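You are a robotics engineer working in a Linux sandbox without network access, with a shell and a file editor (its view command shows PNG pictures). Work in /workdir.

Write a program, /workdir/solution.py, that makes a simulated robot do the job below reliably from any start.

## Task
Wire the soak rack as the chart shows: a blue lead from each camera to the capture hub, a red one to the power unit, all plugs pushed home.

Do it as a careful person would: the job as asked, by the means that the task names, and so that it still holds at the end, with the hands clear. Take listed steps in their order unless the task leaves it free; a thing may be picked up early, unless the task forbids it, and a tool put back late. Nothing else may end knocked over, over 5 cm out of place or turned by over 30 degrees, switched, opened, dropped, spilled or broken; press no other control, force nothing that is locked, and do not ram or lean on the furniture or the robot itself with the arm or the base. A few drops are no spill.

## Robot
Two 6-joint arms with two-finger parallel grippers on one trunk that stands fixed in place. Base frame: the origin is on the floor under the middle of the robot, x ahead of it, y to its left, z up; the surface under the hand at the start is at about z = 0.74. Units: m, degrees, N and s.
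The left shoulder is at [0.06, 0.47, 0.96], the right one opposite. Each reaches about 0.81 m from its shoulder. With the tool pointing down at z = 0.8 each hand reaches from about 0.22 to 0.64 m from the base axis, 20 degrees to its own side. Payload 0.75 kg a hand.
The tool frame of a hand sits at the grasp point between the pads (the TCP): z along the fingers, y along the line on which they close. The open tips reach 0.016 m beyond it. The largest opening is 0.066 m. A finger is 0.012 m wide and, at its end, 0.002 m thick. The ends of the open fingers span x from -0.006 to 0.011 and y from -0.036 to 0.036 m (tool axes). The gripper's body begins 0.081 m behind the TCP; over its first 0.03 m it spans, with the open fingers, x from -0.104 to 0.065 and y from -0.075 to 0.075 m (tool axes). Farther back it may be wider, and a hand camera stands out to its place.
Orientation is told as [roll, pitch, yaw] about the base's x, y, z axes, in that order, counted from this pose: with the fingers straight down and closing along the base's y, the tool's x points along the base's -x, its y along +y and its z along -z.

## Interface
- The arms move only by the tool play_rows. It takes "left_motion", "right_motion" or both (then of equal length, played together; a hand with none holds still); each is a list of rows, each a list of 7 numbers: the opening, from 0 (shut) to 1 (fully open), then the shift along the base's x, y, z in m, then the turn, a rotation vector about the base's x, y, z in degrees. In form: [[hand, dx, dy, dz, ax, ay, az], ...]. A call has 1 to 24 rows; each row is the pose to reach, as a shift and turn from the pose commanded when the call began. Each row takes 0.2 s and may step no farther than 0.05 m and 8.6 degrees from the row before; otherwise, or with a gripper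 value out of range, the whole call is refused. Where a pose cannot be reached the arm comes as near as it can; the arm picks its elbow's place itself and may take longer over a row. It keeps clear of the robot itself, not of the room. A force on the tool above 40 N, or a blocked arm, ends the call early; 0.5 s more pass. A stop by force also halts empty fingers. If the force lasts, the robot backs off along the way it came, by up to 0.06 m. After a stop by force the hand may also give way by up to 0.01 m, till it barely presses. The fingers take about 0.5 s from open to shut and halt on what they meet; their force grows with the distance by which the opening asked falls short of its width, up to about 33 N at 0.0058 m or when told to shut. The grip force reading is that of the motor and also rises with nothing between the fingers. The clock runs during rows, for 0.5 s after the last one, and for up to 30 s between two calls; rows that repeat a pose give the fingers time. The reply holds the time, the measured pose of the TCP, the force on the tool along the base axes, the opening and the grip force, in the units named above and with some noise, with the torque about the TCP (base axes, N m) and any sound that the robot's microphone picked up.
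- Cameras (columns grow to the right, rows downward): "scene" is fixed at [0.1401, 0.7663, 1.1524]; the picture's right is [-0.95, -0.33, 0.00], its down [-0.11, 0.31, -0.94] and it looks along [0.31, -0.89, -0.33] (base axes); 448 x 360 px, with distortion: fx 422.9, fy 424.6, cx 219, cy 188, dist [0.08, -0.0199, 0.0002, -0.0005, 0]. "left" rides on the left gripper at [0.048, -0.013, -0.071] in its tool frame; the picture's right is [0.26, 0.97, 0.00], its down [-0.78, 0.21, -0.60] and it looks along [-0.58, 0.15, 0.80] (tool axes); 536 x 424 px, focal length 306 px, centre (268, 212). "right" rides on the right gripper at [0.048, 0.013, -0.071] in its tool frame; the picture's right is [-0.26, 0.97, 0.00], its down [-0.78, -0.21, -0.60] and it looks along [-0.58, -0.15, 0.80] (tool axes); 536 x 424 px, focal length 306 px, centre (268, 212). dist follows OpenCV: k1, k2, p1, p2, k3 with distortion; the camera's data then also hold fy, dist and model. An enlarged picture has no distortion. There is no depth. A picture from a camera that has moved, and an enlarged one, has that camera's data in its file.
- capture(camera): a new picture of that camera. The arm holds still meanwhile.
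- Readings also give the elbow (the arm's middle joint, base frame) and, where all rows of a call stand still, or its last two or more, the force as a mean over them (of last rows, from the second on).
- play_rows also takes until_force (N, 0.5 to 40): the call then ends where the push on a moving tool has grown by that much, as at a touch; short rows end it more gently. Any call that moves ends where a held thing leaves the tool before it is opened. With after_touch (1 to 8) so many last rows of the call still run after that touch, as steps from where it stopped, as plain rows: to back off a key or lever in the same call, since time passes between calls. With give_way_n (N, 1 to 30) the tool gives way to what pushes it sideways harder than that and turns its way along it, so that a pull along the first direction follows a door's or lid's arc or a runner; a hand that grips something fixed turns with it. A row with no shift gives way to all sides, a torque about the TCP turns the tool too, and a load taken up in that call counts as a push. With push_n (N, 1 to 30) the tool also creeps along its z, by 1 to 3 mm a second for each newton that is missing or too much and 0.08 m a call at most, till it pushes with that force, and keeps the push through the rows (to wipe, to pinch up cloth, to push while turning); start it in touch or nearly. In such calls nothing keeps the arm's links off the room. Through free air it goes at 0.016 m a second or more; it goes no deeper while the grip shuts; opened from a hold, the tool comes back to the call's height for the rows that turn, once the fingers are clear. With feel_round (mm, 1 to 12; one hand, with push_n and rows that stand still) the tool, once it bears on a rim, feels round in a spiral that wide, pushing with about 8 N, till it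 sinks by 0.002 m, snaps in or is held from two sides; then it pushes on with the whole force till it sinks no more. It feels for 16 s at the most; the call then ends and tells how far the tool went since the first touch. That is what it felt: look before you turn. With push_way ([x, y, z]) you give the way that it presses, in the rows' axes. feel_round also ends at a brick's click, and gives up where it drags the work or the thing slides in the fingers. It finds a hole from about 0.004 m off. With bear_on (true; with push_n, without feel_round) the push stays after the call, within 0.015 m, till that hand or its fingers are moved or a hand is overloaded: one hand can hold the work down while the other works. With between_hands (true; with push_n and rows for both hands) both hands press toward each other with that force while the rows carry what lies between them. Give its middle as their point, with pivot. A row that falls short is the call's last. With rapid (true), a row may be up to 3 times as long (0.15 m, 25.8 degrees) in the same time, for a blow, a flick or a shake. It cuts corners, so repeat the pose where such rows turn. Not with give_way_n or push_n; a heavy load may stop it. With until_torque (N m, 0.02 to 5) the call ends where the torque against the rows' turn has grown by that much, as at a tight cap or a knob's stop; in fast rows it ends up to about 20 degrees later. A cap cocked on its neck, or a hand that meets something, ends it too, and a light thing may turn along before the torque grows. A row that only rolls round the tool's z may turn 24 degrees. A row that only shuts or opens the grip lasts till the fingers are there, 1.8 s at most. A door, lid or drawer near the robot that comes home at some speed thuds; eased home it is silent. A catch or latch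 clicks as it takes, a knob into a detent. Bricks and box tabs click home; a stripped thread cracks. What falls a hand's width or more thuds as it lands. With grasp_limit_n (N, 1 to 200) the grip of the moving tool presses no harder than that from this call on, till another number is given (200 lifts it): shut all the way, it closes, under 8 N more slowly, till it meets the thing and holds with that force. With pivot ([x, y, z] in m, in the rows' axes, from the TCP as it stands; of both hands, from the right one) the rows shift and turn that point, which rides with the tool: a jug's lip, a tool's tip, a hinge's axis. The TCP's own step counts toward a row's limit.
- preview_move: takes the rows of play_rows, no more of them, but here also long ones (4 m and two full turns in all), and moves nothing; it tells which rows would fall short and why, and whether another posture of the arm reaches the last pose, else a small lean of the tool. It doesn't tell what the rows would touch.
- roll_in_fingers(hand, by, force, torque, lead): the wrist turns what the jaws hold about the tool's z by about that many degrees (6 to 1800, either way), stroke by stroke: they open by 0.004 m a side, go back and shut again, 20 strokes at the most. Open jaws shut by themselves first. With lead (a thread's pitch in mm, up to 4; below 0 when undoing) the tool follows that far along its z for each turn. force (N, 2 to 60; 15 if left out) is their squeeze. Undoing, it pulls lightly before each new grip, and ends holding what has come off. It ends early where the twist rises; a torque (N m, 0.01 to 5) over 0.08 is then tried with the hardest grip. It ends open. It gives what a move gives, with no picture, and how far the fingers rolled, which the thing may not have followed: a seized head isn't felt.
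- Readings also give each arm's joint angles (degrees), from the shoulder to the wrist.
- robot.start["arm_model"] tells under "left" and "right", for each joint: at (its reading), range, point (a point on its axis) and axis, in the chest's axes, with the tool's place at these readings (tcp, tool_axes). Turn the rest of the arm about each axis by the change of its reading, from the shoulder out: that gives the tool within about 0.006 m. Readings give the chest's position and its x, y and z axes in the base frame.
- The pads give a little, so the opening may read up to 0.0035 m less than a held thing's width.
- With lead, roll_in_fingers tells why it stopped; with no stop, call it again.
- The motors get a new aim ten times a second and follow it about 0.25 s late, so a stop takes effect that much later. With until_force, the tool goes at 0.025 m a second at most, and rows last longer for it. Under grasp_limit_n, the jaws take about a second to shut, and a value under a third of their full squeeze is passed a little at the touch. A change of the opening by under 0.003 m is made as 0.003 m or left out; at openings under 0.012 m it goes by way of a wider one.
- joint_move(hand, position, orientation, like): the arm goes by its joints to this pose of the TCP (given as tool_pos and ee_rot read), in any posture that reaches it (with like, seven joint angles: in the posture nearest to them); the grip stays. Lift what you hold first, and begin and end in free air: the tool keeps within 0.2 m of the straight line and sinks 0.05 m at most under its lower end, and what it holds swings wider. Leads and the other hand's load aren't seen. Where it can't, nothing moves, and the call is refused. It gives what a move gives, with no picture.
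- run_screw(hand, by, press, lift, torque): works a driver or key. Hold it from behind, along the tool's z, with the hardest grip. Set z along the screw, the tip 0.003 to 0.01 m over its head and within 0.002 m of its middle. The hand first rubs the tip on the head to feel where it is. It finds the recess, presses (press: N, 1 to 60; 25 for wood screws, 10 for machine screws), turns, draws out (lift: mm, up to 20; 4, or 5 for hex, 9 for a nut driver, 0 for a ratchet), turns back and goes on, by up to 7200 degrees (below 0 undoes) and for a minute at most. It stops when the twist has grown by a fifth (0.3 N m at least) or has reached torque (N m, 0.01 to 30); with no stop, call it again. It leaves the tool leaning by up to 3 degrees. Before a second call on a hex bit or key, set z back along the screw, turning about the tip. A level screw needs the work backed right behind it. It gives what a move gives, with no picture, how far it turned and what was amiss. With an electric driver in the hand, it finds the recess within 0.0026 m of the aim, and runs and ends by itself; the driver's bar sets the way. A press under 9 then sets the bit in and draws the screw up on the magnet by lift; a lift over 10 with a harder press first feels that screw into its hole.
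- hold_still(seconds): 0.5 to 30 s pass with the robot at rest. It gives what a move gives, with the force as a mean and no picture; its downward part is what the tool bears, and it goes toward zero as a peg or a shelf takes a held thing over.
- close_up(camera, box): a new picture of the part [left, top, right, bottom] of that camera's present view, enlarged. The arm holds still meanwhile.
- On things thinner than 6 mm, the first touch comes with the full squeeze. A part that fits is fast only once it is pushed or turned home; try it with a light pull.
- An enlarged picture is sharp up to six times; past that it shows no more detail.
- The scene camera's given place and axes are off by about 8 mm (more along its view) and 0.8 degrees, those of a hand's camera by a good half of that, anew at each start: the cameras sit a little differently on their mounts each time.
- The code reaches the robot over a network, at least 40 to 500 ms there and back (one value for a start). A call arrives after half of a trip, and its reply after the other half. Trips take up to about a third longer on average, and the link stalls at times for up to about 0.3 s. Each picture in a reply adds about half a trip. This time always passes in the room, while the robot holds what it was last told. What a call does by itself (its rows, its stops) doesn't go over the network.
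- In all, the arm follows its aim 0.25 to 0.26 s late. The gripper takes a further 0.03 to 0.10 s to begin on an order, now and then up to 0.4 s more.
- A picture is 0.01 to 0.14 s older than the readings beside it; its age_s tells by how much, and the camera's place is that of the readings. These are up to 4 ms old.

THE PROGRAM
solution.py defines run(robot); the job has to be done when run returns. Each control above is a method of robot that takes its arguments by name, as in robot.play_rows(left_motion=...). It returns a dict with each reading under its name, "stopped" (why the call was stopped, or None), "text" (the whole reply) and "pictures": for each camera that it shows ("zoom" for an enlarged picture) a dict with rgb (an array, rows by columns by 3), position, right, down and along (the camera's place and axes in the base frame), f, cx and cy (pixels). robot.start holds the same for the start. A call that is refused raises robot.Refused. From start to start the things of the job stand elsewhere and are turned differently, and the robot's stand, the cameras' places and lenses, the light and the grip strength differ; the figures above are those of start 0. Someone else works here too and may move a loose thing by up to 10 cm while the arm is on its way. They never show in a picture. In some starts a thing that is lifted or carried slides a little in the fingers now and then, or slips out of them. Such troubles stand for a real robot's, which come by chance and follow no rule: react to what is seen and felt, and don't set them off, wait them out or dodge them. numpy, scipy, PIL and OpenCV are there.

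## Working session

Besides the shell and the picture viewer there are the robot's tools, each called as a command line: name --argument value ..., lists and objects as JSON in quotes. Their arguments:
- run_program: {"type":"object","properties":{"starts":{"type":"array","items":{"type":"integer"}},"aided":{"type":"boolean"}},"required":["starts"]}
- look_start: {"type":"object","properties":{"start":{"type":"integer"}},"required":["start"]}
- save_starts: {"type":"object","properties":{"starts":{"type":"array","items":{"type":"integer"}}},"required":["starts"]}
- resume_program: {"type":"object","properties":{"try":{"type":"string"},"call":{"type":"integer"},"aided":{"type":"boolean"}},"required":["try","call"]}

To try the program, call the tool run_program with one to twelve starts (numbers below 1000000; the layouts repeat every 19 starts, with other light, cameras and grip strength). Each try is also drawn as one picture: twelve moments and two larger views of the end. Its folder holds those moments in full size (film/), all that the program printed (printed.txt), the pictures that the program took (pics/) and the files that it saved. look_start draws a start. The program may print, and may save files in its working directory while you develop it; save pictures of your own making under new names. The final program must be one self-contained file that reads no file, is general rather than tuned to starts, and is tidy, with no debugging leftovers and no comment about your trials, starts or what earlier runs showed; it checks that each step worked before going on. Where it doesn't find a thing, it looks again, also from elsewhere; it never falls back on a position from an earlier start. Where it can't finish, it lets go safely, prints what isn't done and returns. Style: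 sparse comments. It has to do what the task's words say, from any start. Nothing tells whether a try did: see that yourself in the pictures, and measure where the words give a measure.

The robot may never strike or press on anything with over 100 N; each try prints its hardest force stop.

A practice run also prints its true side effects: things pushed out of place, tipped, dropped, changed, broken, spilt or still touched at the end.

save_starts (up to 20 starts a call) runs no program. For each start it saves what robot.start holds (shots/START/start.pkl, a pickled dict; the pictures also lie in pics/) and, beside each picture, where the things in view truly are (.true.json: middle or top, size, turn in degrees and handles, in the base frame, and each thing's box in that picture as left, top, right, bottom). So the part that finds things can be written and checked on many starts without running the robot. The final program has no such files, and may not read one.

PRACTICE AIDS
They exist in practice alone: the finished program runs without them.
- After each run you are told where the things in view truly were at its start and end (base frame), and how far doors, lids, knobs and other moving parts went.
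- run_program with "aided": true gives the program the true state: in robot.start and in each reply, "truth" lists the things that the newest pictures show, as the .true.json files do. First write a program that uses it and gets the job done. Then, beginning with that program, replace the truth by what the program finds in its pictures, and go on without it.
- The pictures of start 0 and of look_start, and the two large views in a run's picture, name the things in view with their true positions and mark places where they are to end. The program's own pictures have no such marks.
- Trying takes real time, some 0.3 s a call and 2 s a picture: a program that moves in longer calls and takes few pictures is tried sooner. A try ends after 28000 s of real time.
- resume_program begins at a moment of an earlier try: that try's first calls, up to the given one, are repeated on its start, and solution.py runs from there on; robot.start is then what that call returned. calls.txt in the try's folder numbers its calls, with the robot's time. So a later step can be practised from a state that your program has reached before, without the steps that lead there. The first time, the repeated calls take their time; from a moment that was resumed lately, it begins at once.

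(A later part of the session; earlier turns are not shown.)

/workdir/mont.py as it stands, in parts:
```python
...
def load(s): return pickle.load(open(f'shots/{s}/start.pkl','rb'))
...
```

View /workdir/v/m0.png

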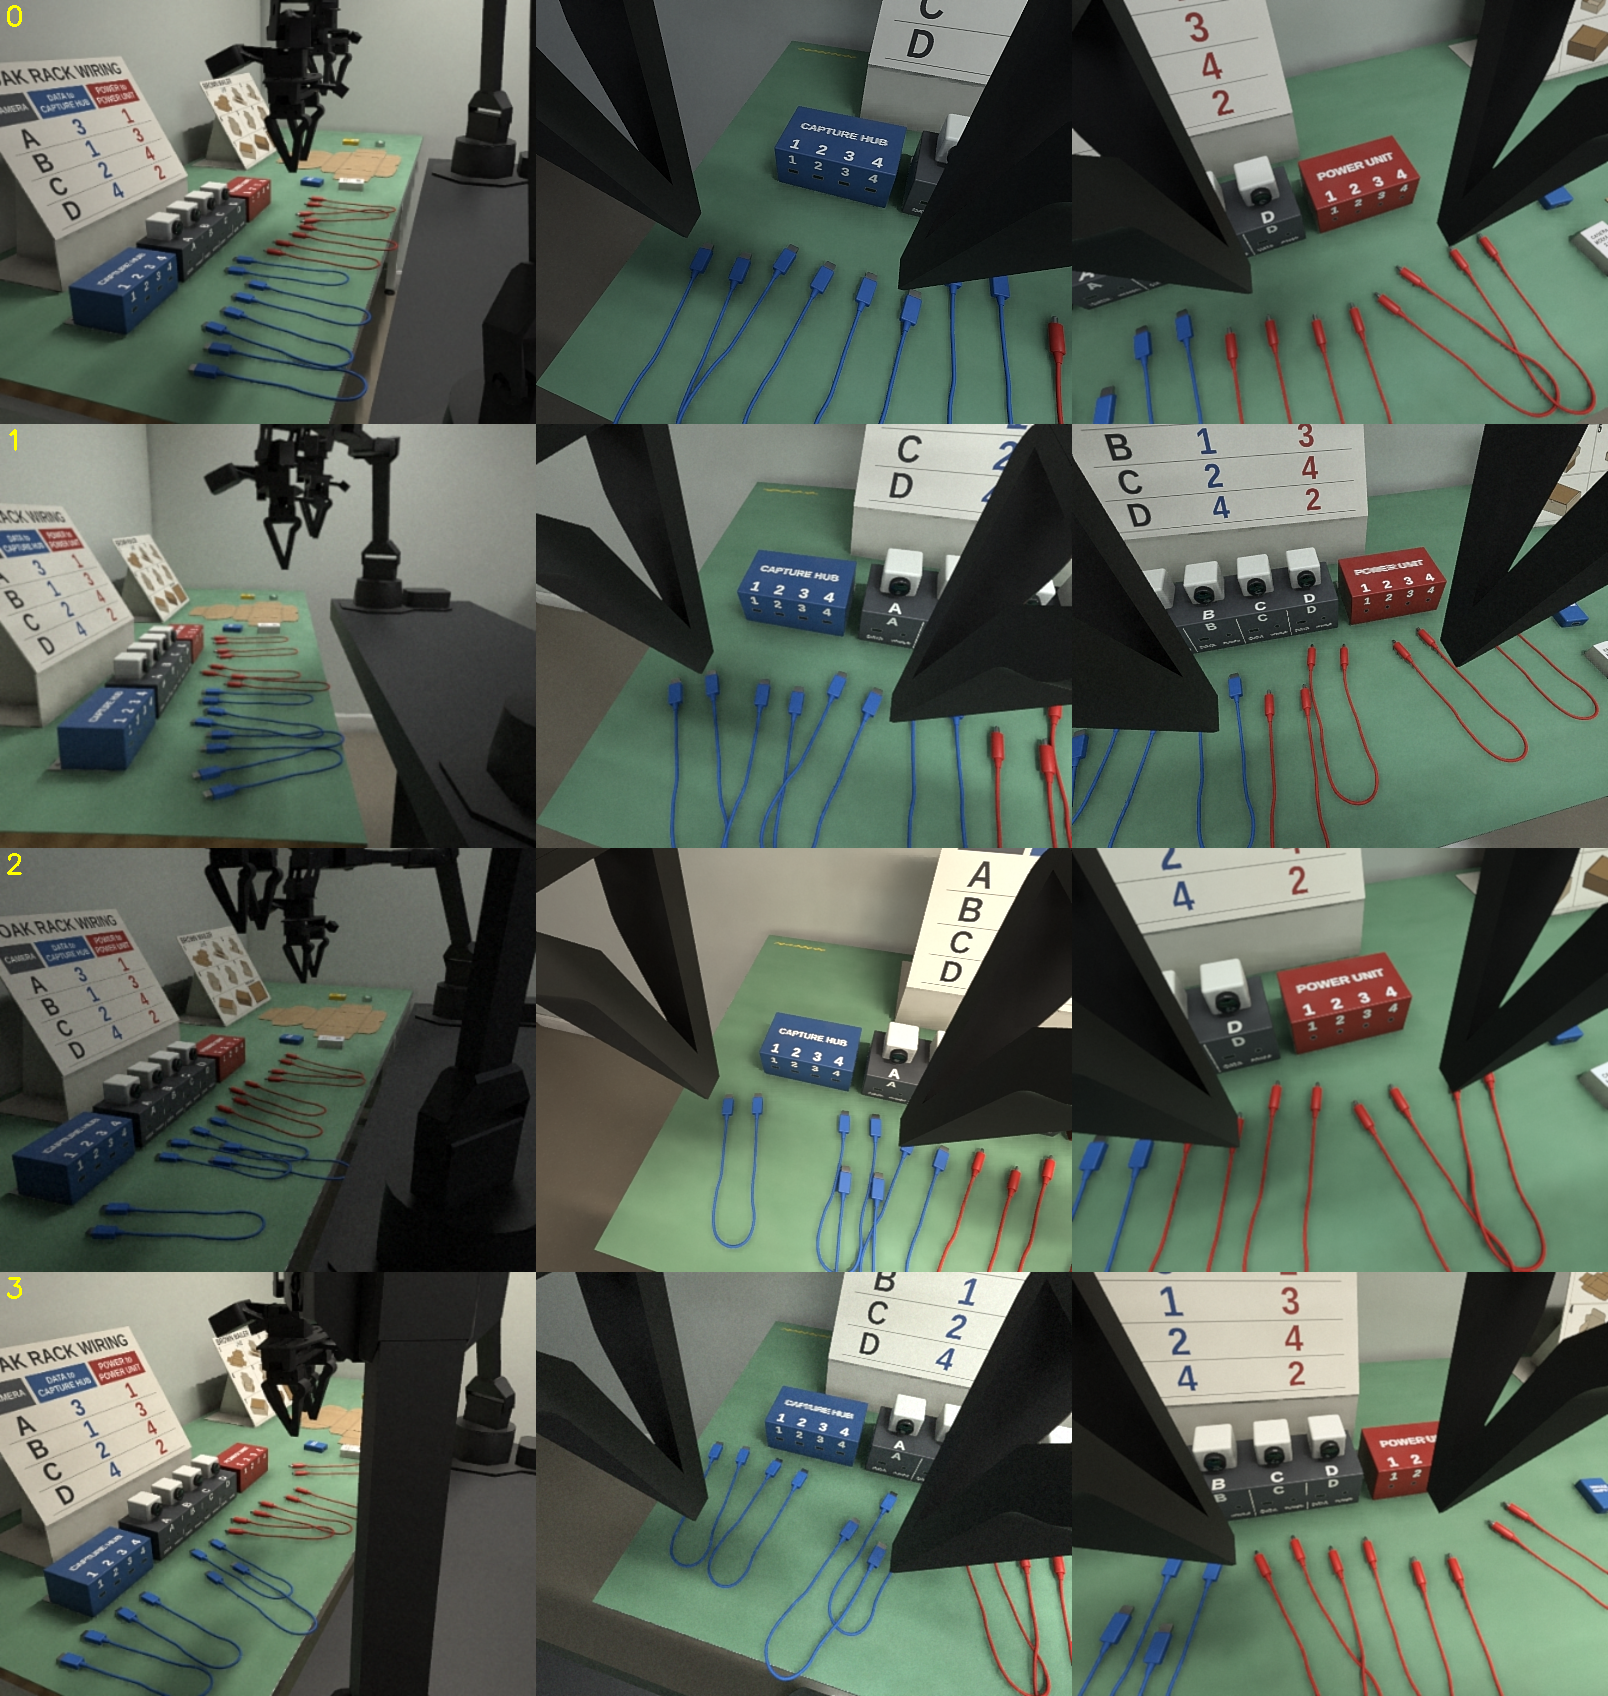

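View /workdir/v/m4.png

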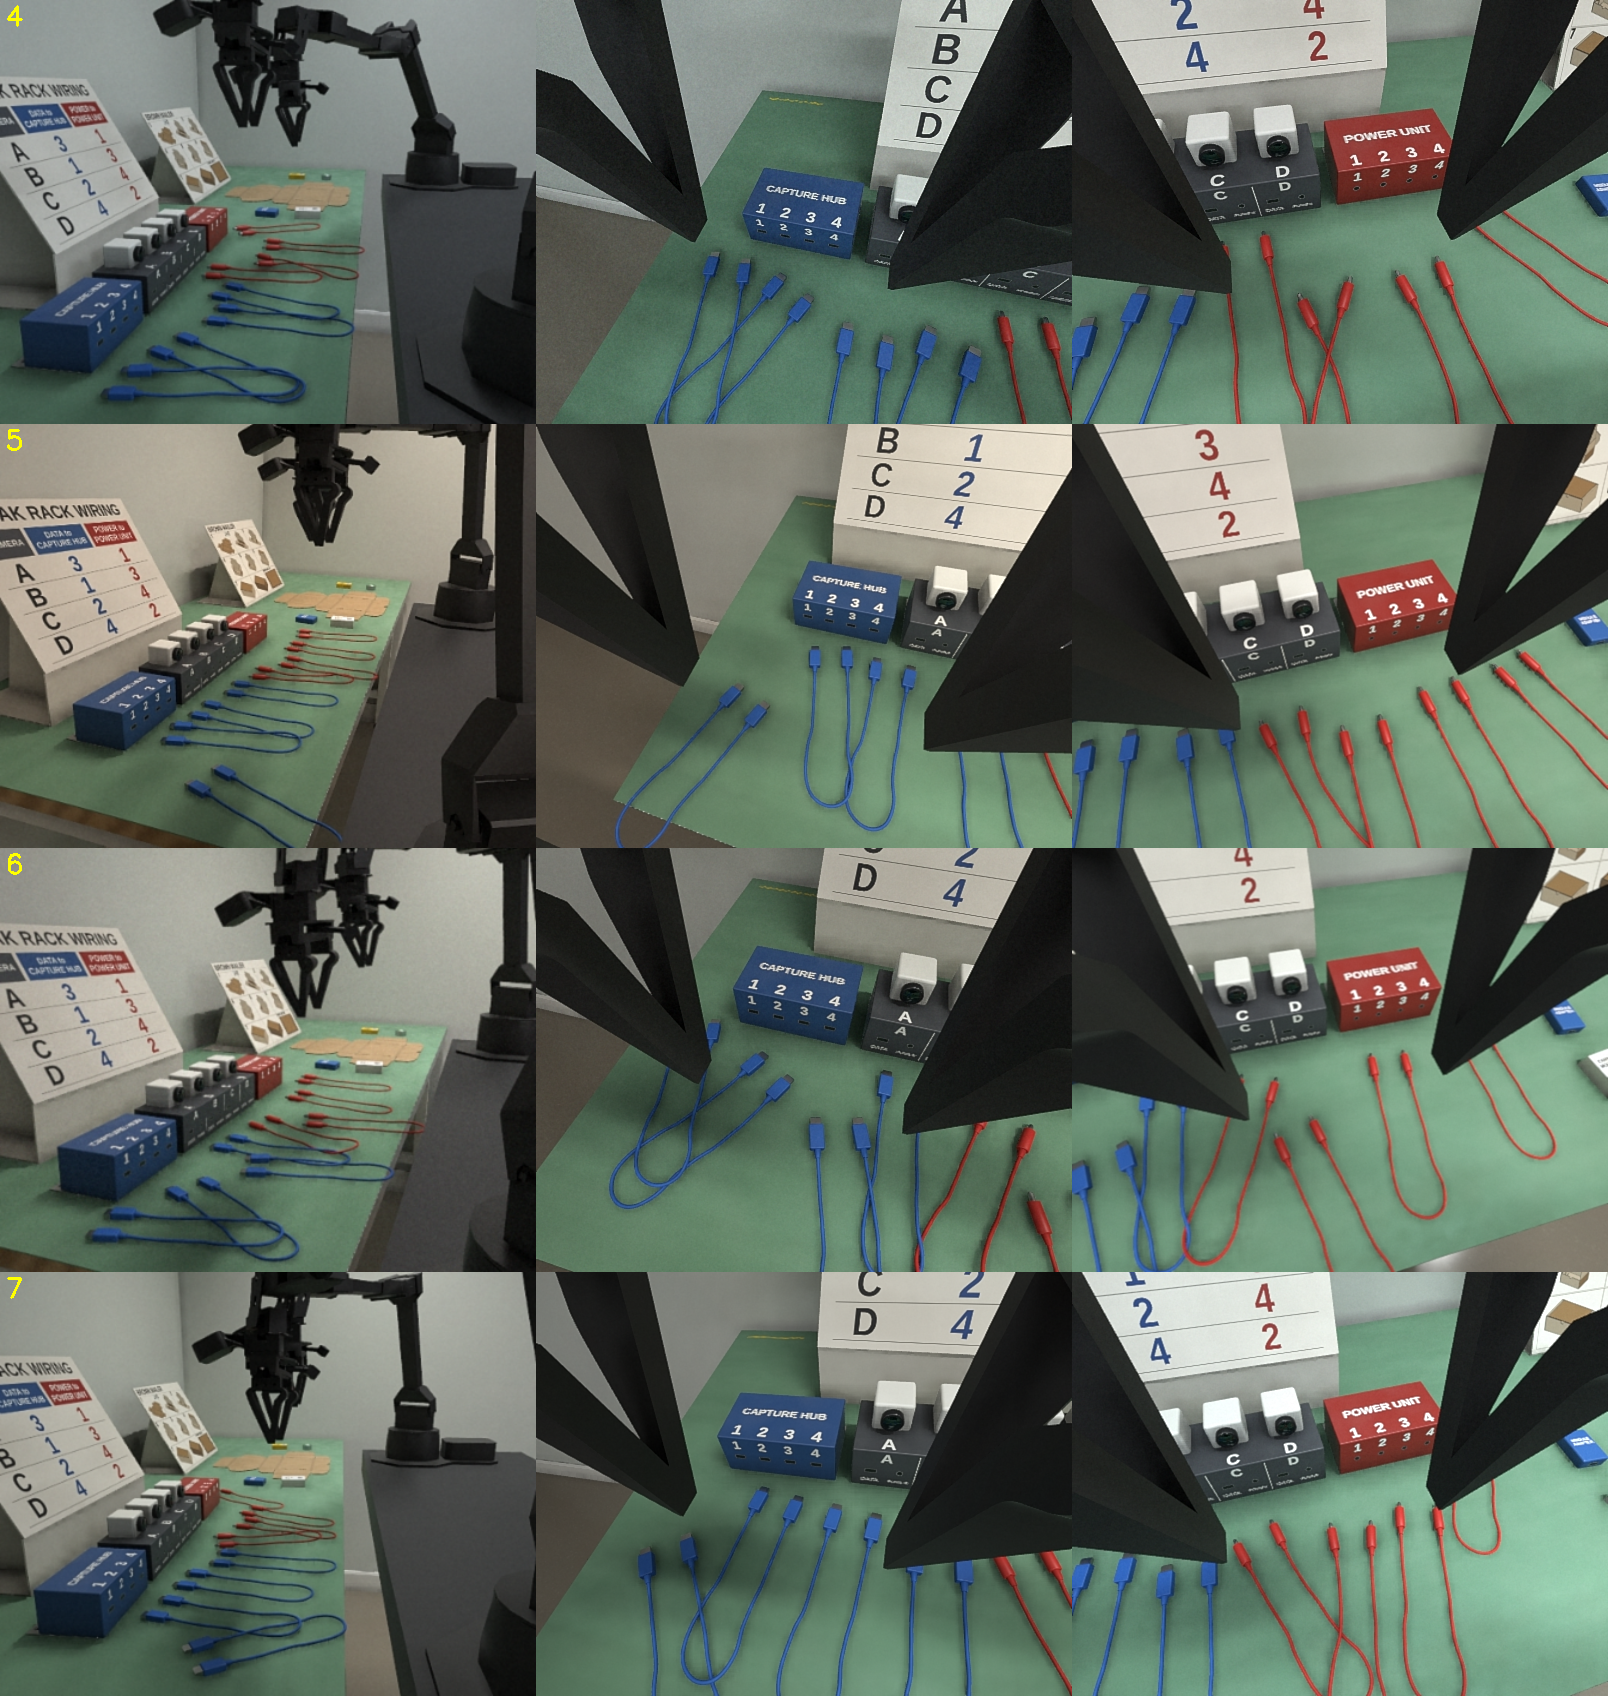

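View /workdir/v/m8.png

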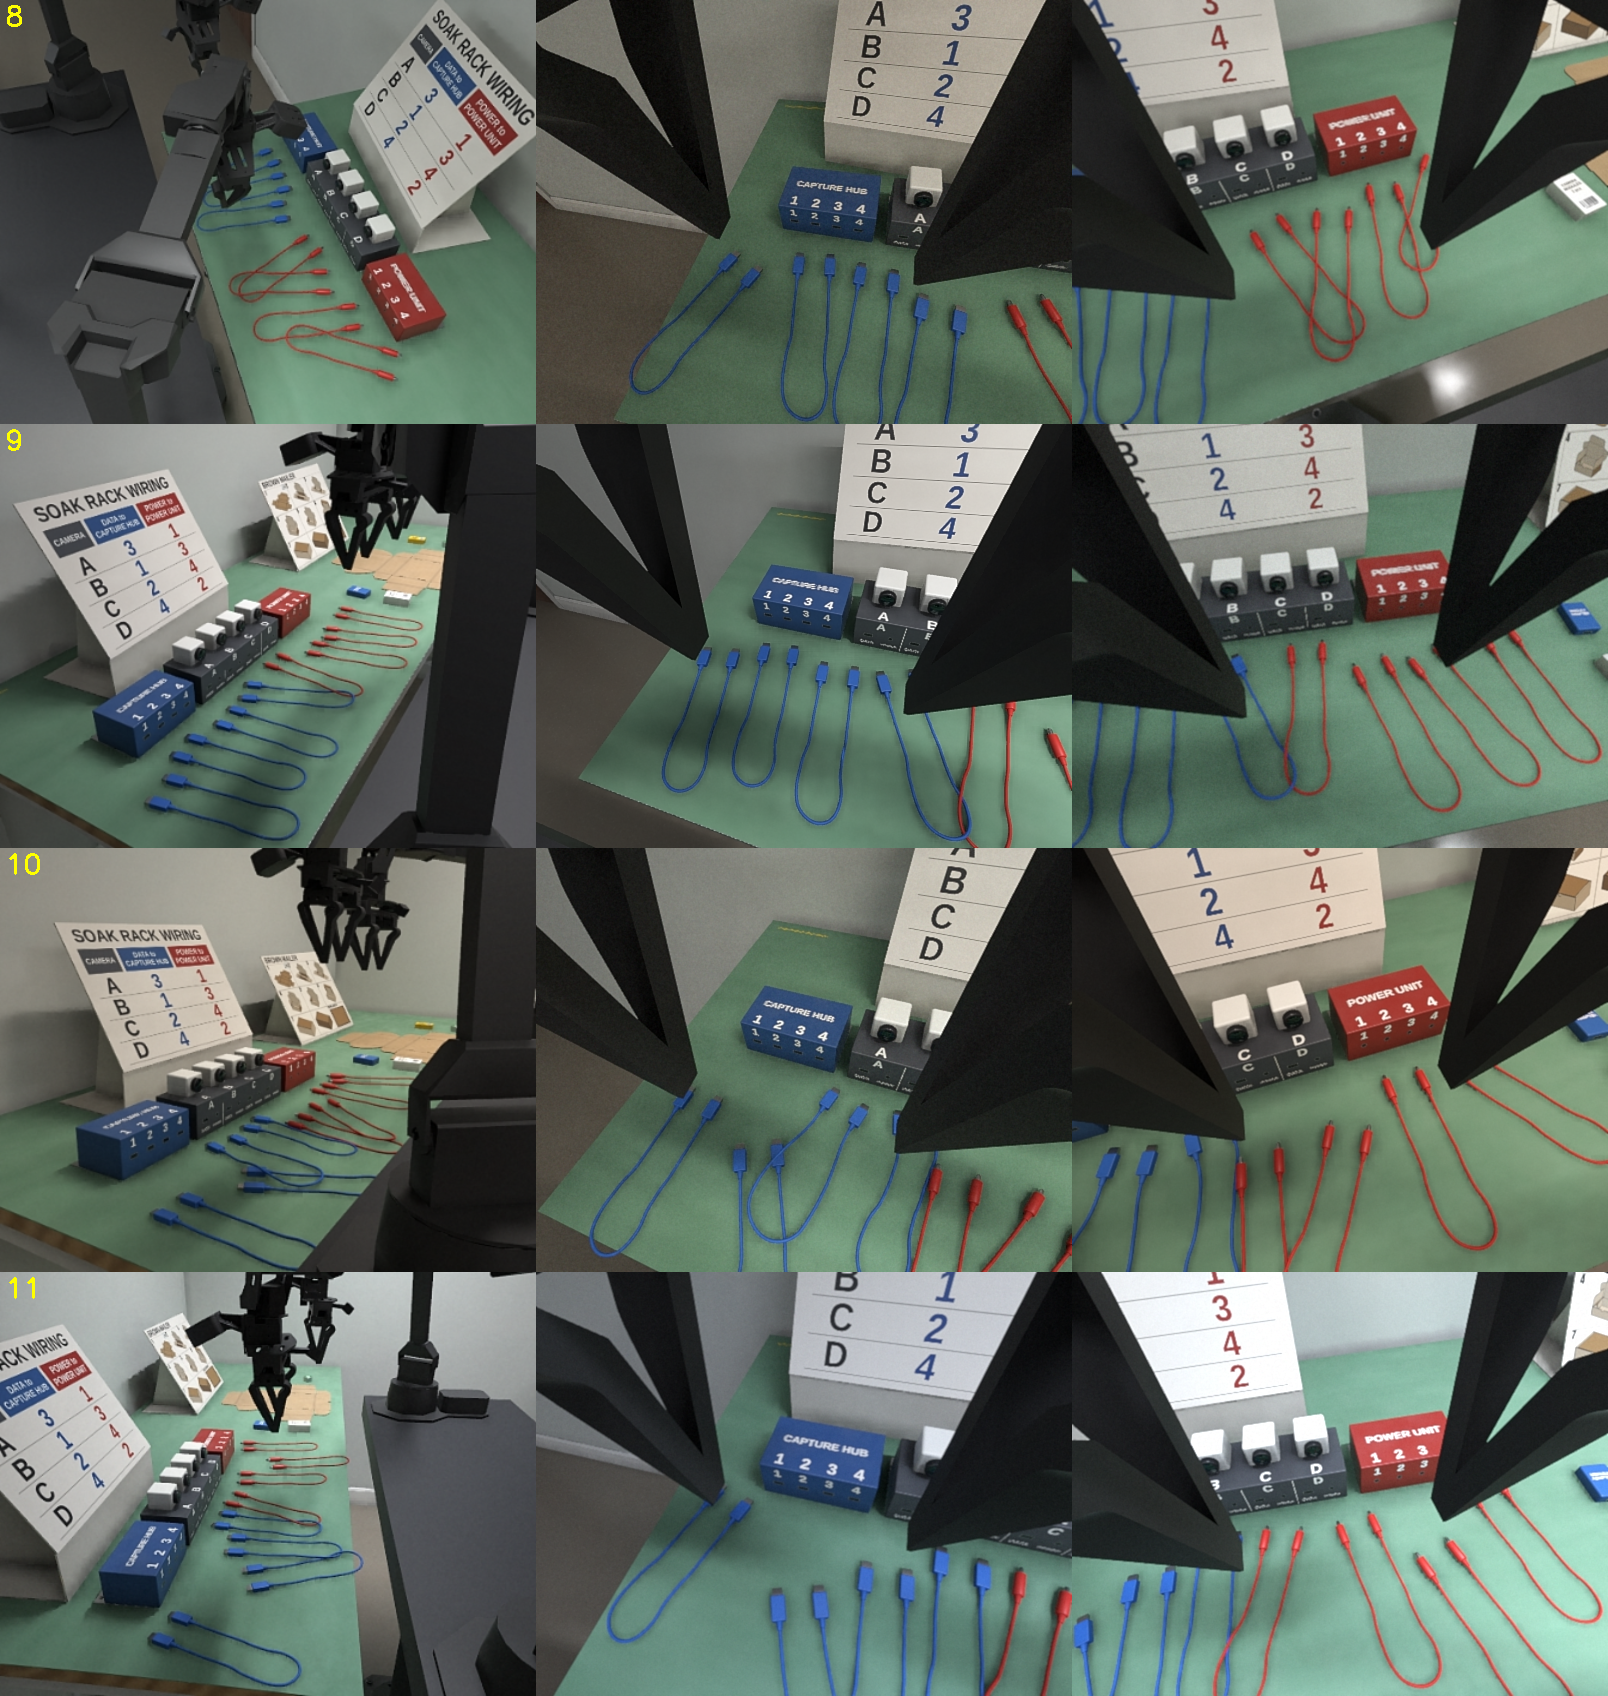

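View /workdir/v/m12.png

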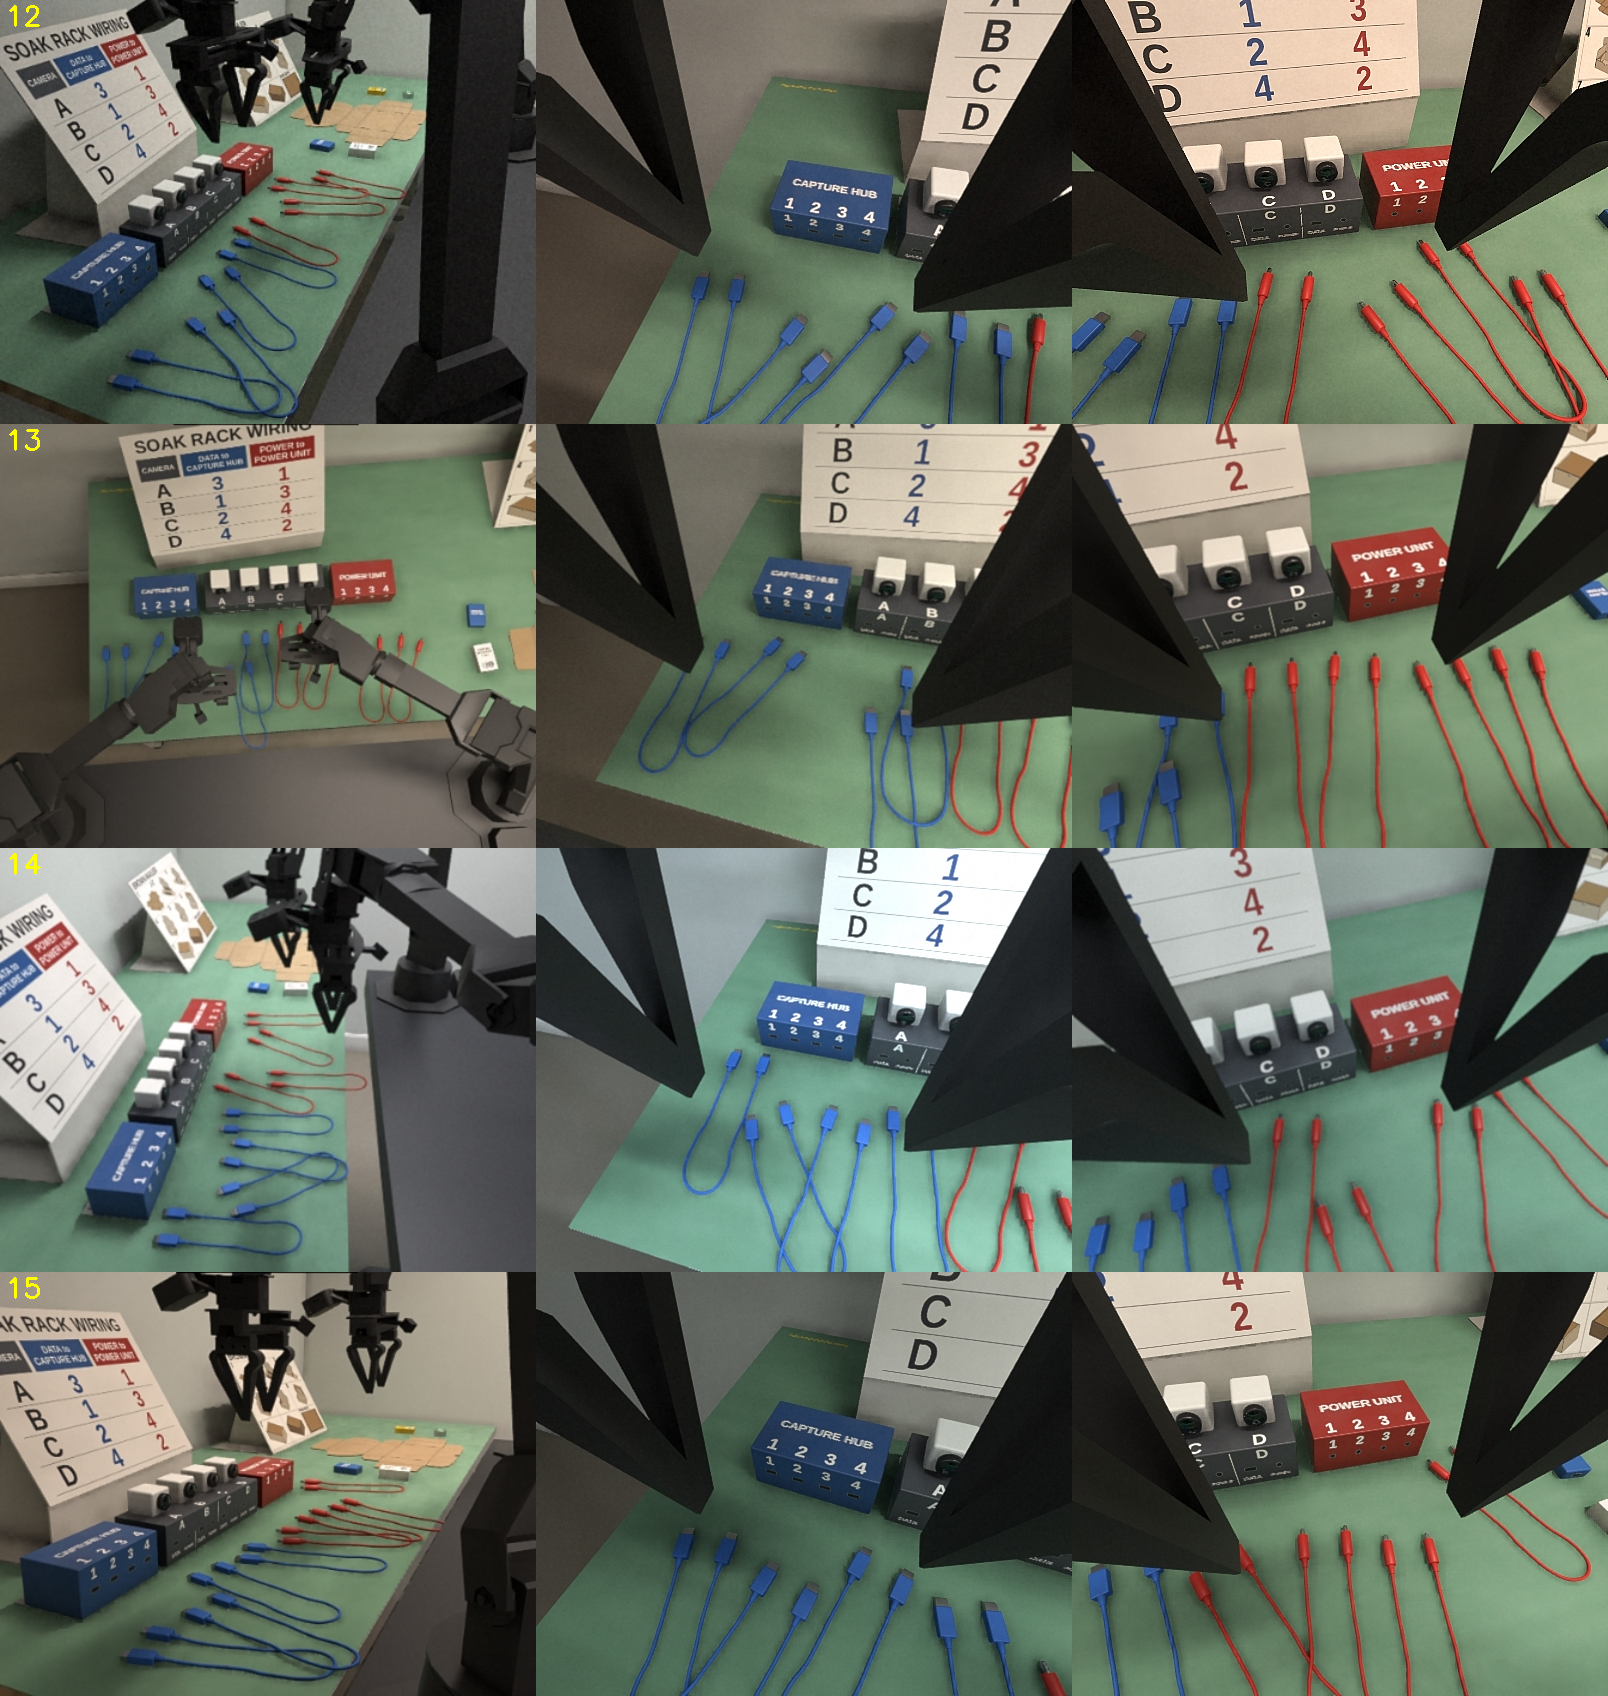

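```bash
cd /workdir; cat > lay.py <<'E'
import json,glob,numpy as np,cv2
tiles=[]
for s in range(19):
    T={}
    for f in glob.glob(f'shots/{s}/pics/*.true.json'):
        for t in json.load(open(f))['things']:
            T[(t['name'],tuple(t['centre']))]=t
    im=np.full((200,400,3),255,np.uint8)
    def px(p): return (int(200-p[1]*420),int((0.58-p[0])*420))
    for (n,c),t in T.items():
        col=(255,0,0) if 'data' in n else (0,0,255)
        if 'plug' in n:
            a=np.radians(t['yaw']+90); d=np.array([np.cos(a),np.sin(a)])*0.023
            cv2.line(im,px(np.array(c[:2])-d),px(np.array(c[:2])+d),col,5)
        elif 'corners' in t:
            cv2.polylines(im,[np.array([px(p) for p in t['corners']])],True,col,1)
    cv2.putText(im,str(s),(5,20),0,0.6,(0,0,0),1); cv2.rectangle(im,(0,0),(399,199),(0,0,0))
    tiles.append(im)
    pl=[t for t in T.values() if 'plug' in t['name']]
    print(s,len(pl),set(n for n,c in T),'x',min(t['centre'][0] for t in pl),max(t['centre'][0] for t in pl),'y',min(t['centre'][1] for t in pl),max(t['centre'][1] for t in pl),'z',max(t['centre'][2] for t in pl),'yaw',min(t['yaw'] for t in pl)+90,max(t['yaw'] for t in pl)+90, set(t['tilt'] for t in pl))
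tiles.append(tiles[0]*0)
cv2.imwrite('v/lay.png',np.vstack([np.hstack(tiles[i:i+4]) for i in range(0,20,4)]))
E
python3 lay.py
```

```text
0 10 {'power plug', 'data lead', 'data plug', 'power lead'} x 0.39 0.467 y -0.128 0.294 z 0.746 yaw -11.0 5.0 {90}
1 10 {'power plug', 'data lead', 'data plug', 'power lead'} x 0.397 0.46 y -0.083 0.351 z 0.746 yaw -14.0 28.0 {90}
2 10 {'power plug', 'data lead', 'data plug', 'power lead'} x 0.389 0.48 y 0.01 0.44 z 0.746 yaw -18.0 17.0 {90, 87}
3 10 {'power plug', 'data lead', 'data plug', 'power lead'} x 0.39 0.499 y -0.109 0.335 z 0.746 yaw -20.0 19.0 {90}
4 10 {'power plug', 'data lead', 'data plug', 'power lead'} x 0.42 0.487 y 0.017 0.441 z 0.746 yaw -24.0 13.0 {90}
5 10 {'power plug', 'data lead', 'data plug', 'power lead'} x 0.369 0.489 y -0.186 0.251 z 0.746 yaw -19.0 16.0 {90}
6 10 {'power plug', 'data lead', 'data plug', 'power lead'} x 0.4 0.504 y -0.112 0.328 z 0.746 yaw -27.0 19.0 {90, 87}
7 10 {'power plug', 'data lead', 'data plug', 'power lead'} x 0.379 0.484 y -0.075 0.349 z 0.746 yaw -9.0 35.0 {88, 90}
8 10 {'power plug', 'data lead', 'data plug', 'power lead'} x 0.429 0.476 y -0.082 0.372 z 0.746 yaw -23.0 20.0 {90}
9 10 {'power plug', 'data lead', 'data plug', 'power lead'} x 0.438 0.489 y -0.097 0.36 z 0.746 yaw -7.0 24.0 {90}
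10 10 {'power plug', 'data lead', 'data plug', 'power lead'} x 0.363 0.487 y -0.002 0.399 z 0.746 yaw -15.0 27.0 {90}
11 10 {'power plug', 'data lead', 'data plug', 'power lead'} x 0.385 0.506 y -0.073 0.371 z 0.746 yaw -19.0 22.0 {90}
12 10 {'power plug', 'data lead', 'data plug', 'power lead'} x 0.375 0.472 y -0.077 0.375 z 0.746 yaw -35.0 8.0 {90}
13 10 {'power plug', 'data lead', 'data plug', 'power lead'} x 0.382 0.48 y -0.09 0.388 z 0.746 yaw -27.0 8.0 {90}
14 10 {'power plug', 'data lead', 'data plug', 'power lead'} x 0.388 0.493 y -0.182 0.236 z 0.746 yaw -18.0 31.0 {90}
15 10 {'power plug', 'data lead', 'data plug', 'power lead'} x 0.408 0.466 y -0.076 0.34 z 0.746 yaw -12.0 24.0 {90}
16 10 {'power plug', 'data lead', 'data plug', 'power lead'} x 0.412 0.482 y -0.083 0.39 z 0.746 yaw -13.0 16.0 {90}
17 10 {'power plug', 'data lead', 'data plug', 'power lead'} x 0.38 0.483 y -0.073 0.357 z 0.746 yaw -22.0 11.0 {90}
18 10 {'power plug', 'data lead', 'data plug', 'power lead'} x 0.379 0.482 y -0.102 0.281 z 0.746 yaw -27.0 4.0 {90}
```

View /workdir/v/lay.png

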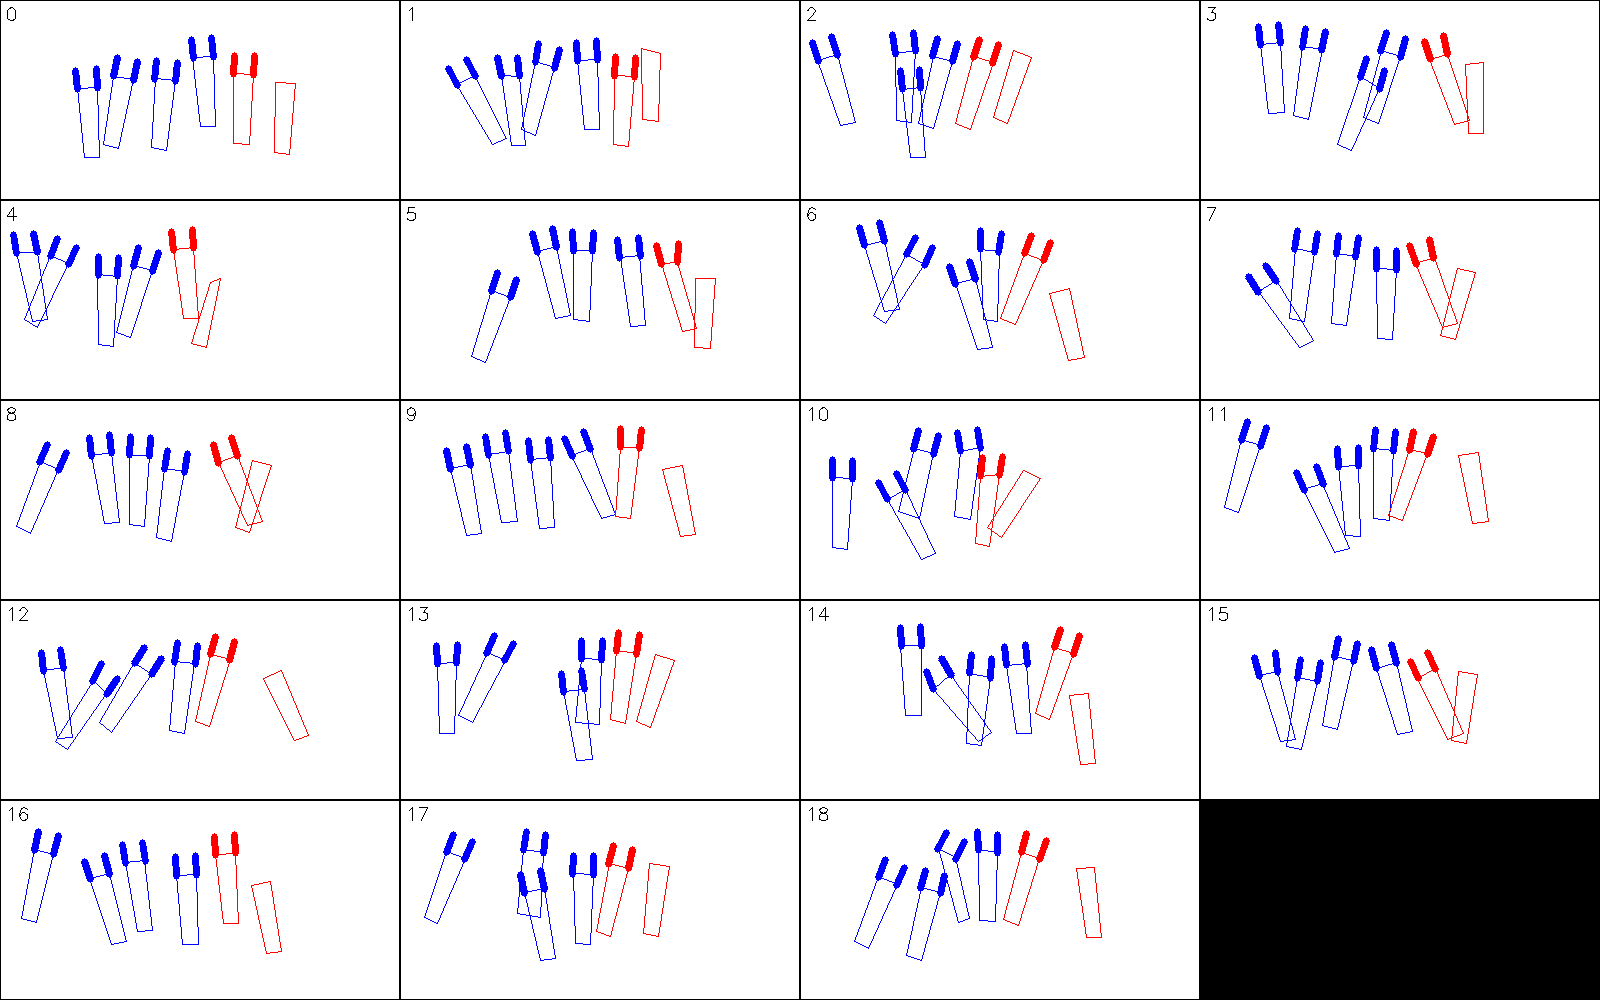

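```bash
cd /workdir; mkdir -p dev; cat > dev/base0.py <<'E'
import numpy as np, cv2, pickle, time
from scipy.spatial.transform import Rotation as Rot
R0=np.diag([-1.,1,-1])
def ori(r,p,y): return Rot.from_euler('xyz',[r,p,y],degrees=True).as_matrix()@R0
LOG=[]
class Arm:
    def __init__(s,robot,side):
        s.robot=robot; s.side=side; s.take(robot.start); s.cp=s.p.copy(); s.cR=s.R.copy(); s.grip=1.0
    def take(s,r):
        s.r=r; s.p=np.array(r[s.side+'_tool_pos']); s.R=ori(*r[s.side+'_ee_rot']); s.f=np.array(r[s.side+'_ft_force'])
    def go(s,p,R,grip=None,step=0.04,astep=7,hold=0,n=None,**kw):
        if grip is not None: s.grip=grip
        p=np.array(p,float)
        while True:
            d=p-s.cp; w=Rot.from_matrix(R@s.cR.T).as_rotvec(degrees=True)
            N=n or max(1,int(np.ceil(max(np.linalg.norm(d)/step,np.linalg.norm(w)/astep))))
            m=min(N,24-hold)
            rows=[[s.grip,*(d*k/N),*(w*k/N)] for k in range(1,m+1)]
            rows+=[rows[-1]]*hold
            t=time.time()
            r=s.robot.play_rows(**{s.side+'_motion':[[float(v) for v in x] for x in rows]},**kw)
            s.dt=time.time()-t
            s.cp=s.cp+d*m/N; s.cR=Rot.from_rotvec(w*m/N,degrees=True).as_matrix()@s.cR
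            s.take(r)
            if r['stopped']: print('STOP',r['stopped']); return r
            if m==N: return r
    def err(s):
        return np.round((s.p-s.cp)*1e3,1), np.round(Rot.from_matrix(s.R@s.cR.T).as_rotvec(degrees=True),1)
E
cat > dev/e1.py <<'E'
def run(robot):
    print([a for a in dir(robot) if not a.startswith('__')])
    L=Arm(robot,'left'); Rr=Arm(robot,'right')
    out=[]
    def shot(A,tag):
        t=time.time(); r=robot.capture(camera=A.side); print(tag,'move',round(A.dt,2),'cap',round(time.time()-t,2),A.err(),A.f,list(A.r['pictures']))
        out.append((tag,A.side,r))
    r=L.go([0.40,0.18,0.90],ori(0,-20,0)); print(r['text']); print(r.keys()); shot(L,'a')
    print(out[-1][2]['text'])
    for y in [0.20,0.10,0.0]:
        L.go([0.46,y,0.82],ori(0,-30,0)); shot(L,'b')
        r=robot.close_up(camera='left',box=[134,106,402,318]); out.append(('z','left',r))
    print(r['text']); print({k:(v if k!='rgb' else v.shape) for k,v in r['pictures']['zoom'].items()})
    L.go([0.35,0.25,0.95],ori(0,0,0)); shot(L,'c')
    for y in [-0.2,-0.1,0.0]:
        Rr.go([0.46,y,0.82],ori(0,-30,0)); shot(Rr,'b')
        r=robot.close_up(camera='right',box=[134,106,402,318]); out.append(('z','right',r))
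    pickle.dump(out,open('out.pkl','wb'))
E
cat dev/base0.py dev/e1.py > solution.py
```

```text
(no output)
```

run_program --starts '[0]' --aided true

```text
start 0: the program ran to its end; ended at 25 s after 22 calls; force stops 0; side effects: none; picture: runs/003_start0/film.png
truly, at the start (base frame, m): data lead middle [0.278, 0.262, 0.742]; data plug middle [0.39, 0.294, 0.745], turned -85.0 degrees; data plug middle [0.393, 0.246, 0.745], turned -86.0 degrees; data lead middle [0.304, 0.198, 0.743]; data plug middle [0.42, 0.201, 0.745], turned -100.0 degrees; data plug middle [0.412, 0.154, 0.745], turned -101.0 degrees; data lead middle [0.298, 0.092, 0.742]; data plug middle [0.414, 0.105, 0.745], turned -96.0 degrees; data plug middle [0.409, 0.057, 0.745], turned -96.0 degrees; data lead middle [0.352, -0.014, 0.742]; data plug middle [0.464, 0.018, 0.745], turned -86.0 degrees; data plug middle [0.467, -0.03, 0.745], turned -86.0 degrees; power lead middle [0.311, -0.1, 0.742]; power plug middle [0.426, -0.081, 0.746], turned -92.0 degrees; power plug middle [0.424, -0.128, 0.746], turned -92.0 degrees; power lead middle [0.289, -0.199, 0.742]
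truly, at the end (base frame, m): data lead middle [0.278, 0.262, 0.742]; data plug middle [0.39, 0.294, 0.745], turned -85.0 degrees; data plug middle [0.393, 0.246, 0.745], turned -86.0 degrees; data lead middle [0.304, 0.198, 0.743]; data plug middle [0.42, 0.201, 0.745], turned -100.0 degrees; data plug middle [0.412, 0.154, 0.745], turned -101.0 degrees; data lead middle [0.298, 0.092, 0.742]; data plug middle [0.414, 0.105, 0.745], turned -96.0 degrees; data plug middle [0.409, 0.057, 0.745], turned -96.0 degrees; data lead middle [0.352, -0.014, 0.742]; data plug middle [0.464, 0.018, 0.745], turned -86.0 degrees; data plug middle [0.467, -0.03, 0.745], turned -86.0 degrees; power lead middle [0.311, -0.1, 0.742]; power plug middle [0.426, -0.081, 0.746], turned -92.0 degrees; power plug middle [0.424, -0.128, 0.746], turned -92.0 degrees; power lead middle [0.289, -0.199, 0.742]
['Refused', '_answer', '_n', 'start']
time: 1.6
left_tool_pos: [0.3992, 0.1765, 0.9046]
left_ee_rot: [-0.6, -20.2, 0.0]
left_ft_force: [1.4, -1.1, 4.2]
left_torque: [0.06, 0.1, 0.09]
left_opening: 0.0661
left_grasp_force: 0.0
left_joint angles: [47.1, 14.7, 0.0, 103.7, -19.1, 48.7, 58.0]
left_elbow: [0.151, 0.3721, 1.2351]
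right_tool_pos: [0.3642, -0.2041, 1.0515]
right_ee_rot: [-0.6, 0.5, 0.2]
right_ft_force: [-1.4, -1.8, -1.5]
right_torque: [0.01, -0.06, -0.02]
right_opening: 0.0661
right_grasp_force: 0.0
right_joint angles: [41.2, 9.2, 0.0, 79.9, -0.1, 91.7, 41.0]
right_elbow: [0.14, -0.3999, 1.247]
left joints allow a turn about the tool's z of: [230.0, -110.0]
chest position: [-0.0001, 0.0, 0.9599]
chest axes: [[1.0, 0.0, 0.0], [0.0, 1.0, 0.0], [0.0, 0.0, 1.0]]
dict_keys(['stopped', 'text', 'time', 'left_tool_pos', 'left_ee_rot', 'left_ft_force', 'left_torque', 'left_opening', 'left_grasp_force', 'left_joint angles', 'left_elbow', 'right_tool_pos', 'right_ee_rot', 'right_ft_force', 'right_torque', 'right_opening', 'right_grasp_force', 'right_joint angles', 'right_elbow', "left joints allow a turn about the tool's z of", 'chest position', 'chest axes', 'truth', 'pictures'])
a move 0.47 cap 0.69 (array([-0.8, -3.5,  4.6]), array([-0.6, -0.2, -0.2])) [ 1.4 -1.1  4.2] []
taken
b move 0.43 cap 0.57 (array([-2. , -3.5,  4.6]), array([-0.6, -0. ,  0. ])) [ 1.5 -2.3  3.4] []
b move 0.43 cap 0.89 (array([-4.8,  2.2, -0.7]), array([ 0. , -0. , -0.4])) [-7.8  9.1  1.8] []
b move 0.54 cap 0.64 (array([-3.3,  3.4, -2.2]), array([ 0.2, -0. , -0.4])) [-9.  13.8  0.8] []
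2.00 times; it has an f, cx and cy of its own
{'position': array([ 0.3803, -0.0084,  0.8551]), 'right': array([-0.217 ,  0.968 , -0.1261]), 'down': array([0.3753, 0.2019, 0.9046]), 'along': array([ 0.9011,  0.149 , -0.4071]), 'f': 613.0, 'cx': 268.0, 'cy': 212.0, 'age_s': 0.104, 'rgb': (424, 536, 3)}
c move 0.69 cap 0.57 (array([ 3. , -1.9, -2.9]), array([ 0.1,  0.1, -0. ])) [ 9.1 -7.9 -0.2] []
b move 0.88 cap 0.57 (array([-0.9, -0.4,  5. ]), array([ 0.5, -0.4,  0. ])) [2.5 1.9 4.6] []
b move 0.41 cap 0.98 (array([-2.4, -6. , -0.7]), array([-0.1, -0.3,  0.5])) [-7.2 -9.7  2.4] []
b move 0.47 cap 0.48 (array([-2.1, -5.2, -3.3]), array([-0.3, -0.3,  0.5])) [ -8.3 -14.1   2. ] []
```

```bash
cd /workdir; ls -R runs/003_start0 | head -70; cat runs/003_start0/calls.txt | cut -c1-200; cat > dev/sheet.py <<'E'
import cv2,numpy as np
def sheet(ims,cols,path,scale=1.0,labels=None):
    h=max(i.shape[0] for i in ims); w=max(i.shape[1] for i in ims)
    out=[]
    for k,i in enumerate(ims):
        if i.ndim==2: i=cv2.cvtColor(i,cv2.COLOR_GRAY2RGB)
        t=np.zeros((h,w,3),np.uint8); t[:i.shape[0],:i.shape[1]]=i[...,::-1]
        if labels: cv2.putText(t,str(labels[k]),(4,16),0,0.5,(0,255,255),1)
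        out.append(t)
    while len(out)%cols: out.append(out[0]*0)
    m=np.vstack([np.hstack(out[i:i+cols]) for i in range(0,len(out),cols)])
    if scale!=1: m=cv2.resize(m,None,fx=scale,fy=scale,interpolation=cv2.INTER_AREA if scale<1 else cv2.INTER_CUBIC)
    cv2.imwrite(path,m)
E
python3 -c "
import pickle,sys
sys.path.insert(0,'dev')
from sheet import *
o=pickle.load(open('runs/003_start0/out.pkl','rb'))
ims=[list(r['pictures'].values())[0]['rgb'][::-1,::-1] for t,s,r in o]
sheet([ims[i] for i in [1,3,5,2,4,6,8,10,12,9,11,13]],3,'v/a.png')
print([ (t['name'],t['centre']) for t in o[1][2]['truth']] if isinstance(o[1][2]['truth'],list) else o[1][2]['truth'])
"
```

```text
runs/003_start0:
calls.txt
film
film.png
out.pkl
pics
printed.txt
solution.py

runs/003_start0/film:
00_0s.png
01_0s.png
02_7s.png
03_7s.png
04_7s.png
05_14s.png
06_14s.png
07_20s.png
08_20s.png
09_20s.png
10_25s.png
11_25s.png

runs/003_start0/pics:
000_left.json
000_left.png
000_right.json
000_right.png
000_scene.json
000_scene.png
002_left.json
002_left.png
004_left.json
004_left.png
005_zoom.json
005_zoom.png
008_left.json
008_left.png
009_zoom.json
009_zoom.png
011_left.json
011_left.png
012_zoom.json
012_zoom.png
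015_left.json
015_left.png
017_right.json
017_right.png
018_zoom.json
018_zoom.png
021_right.json
021_right.png
022_zoom.json
022_zoom.png
024_right.json
024_right.png
025_zoom.json
025_zoom.png
1 1.6 s play_rows
2 2.0 s capture
3 3.8 s play_rows
4 4.3 s capture
5 5.0 s close_up
6 6.8 s play_rows
7 7.2 s capture
8 8.0 s close_up
9 9.7 s play_rows
10 10.3 s capture
11 11.0 s close_up
12 13.8 s play_rows
13 14.3 s capture
14 17.1 s play_rows
15 17.6 s capture
16 18.3 s close_up
17 20.1 s play_rows
18 20.6 s capture
19 21.4 s close_up
20 23.2 s play_rows
21 23.7 s capture
22 24.5 s close_up
[('data lead', [0.278, 0.262, 0.742]), ('data plug', [0.39, 0.294, 0.745]), ('data plug', [0.393, 0.246, 0.745]), ('data lead', [0.304, 0.198, 0.743]), ('data plug', [0.42, 0.201, 0.745]), ('data plug', [0.412, 0.154, 0.745]), ('data lead', [0.298, 0.092, 0.742]), ('data plug', [0.414, 0.105, 0.745]), ('data plug', [0.409, 0.057, 0.745]), ('data lead', [0.352, -0.014, 0.742]), ('data plug', [0.464, 0.018, 0.745]), ('data plug', [0.467, -0.03, 0.745]), ('power lead', [0.311, -0.1, 0.742]), ('power plug', [0.426, -0.081, 0.746]), ('power plug', [0.424, -0.128, 0.746]), ('power lead', [0.289, -0.199, 0.742])]
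```

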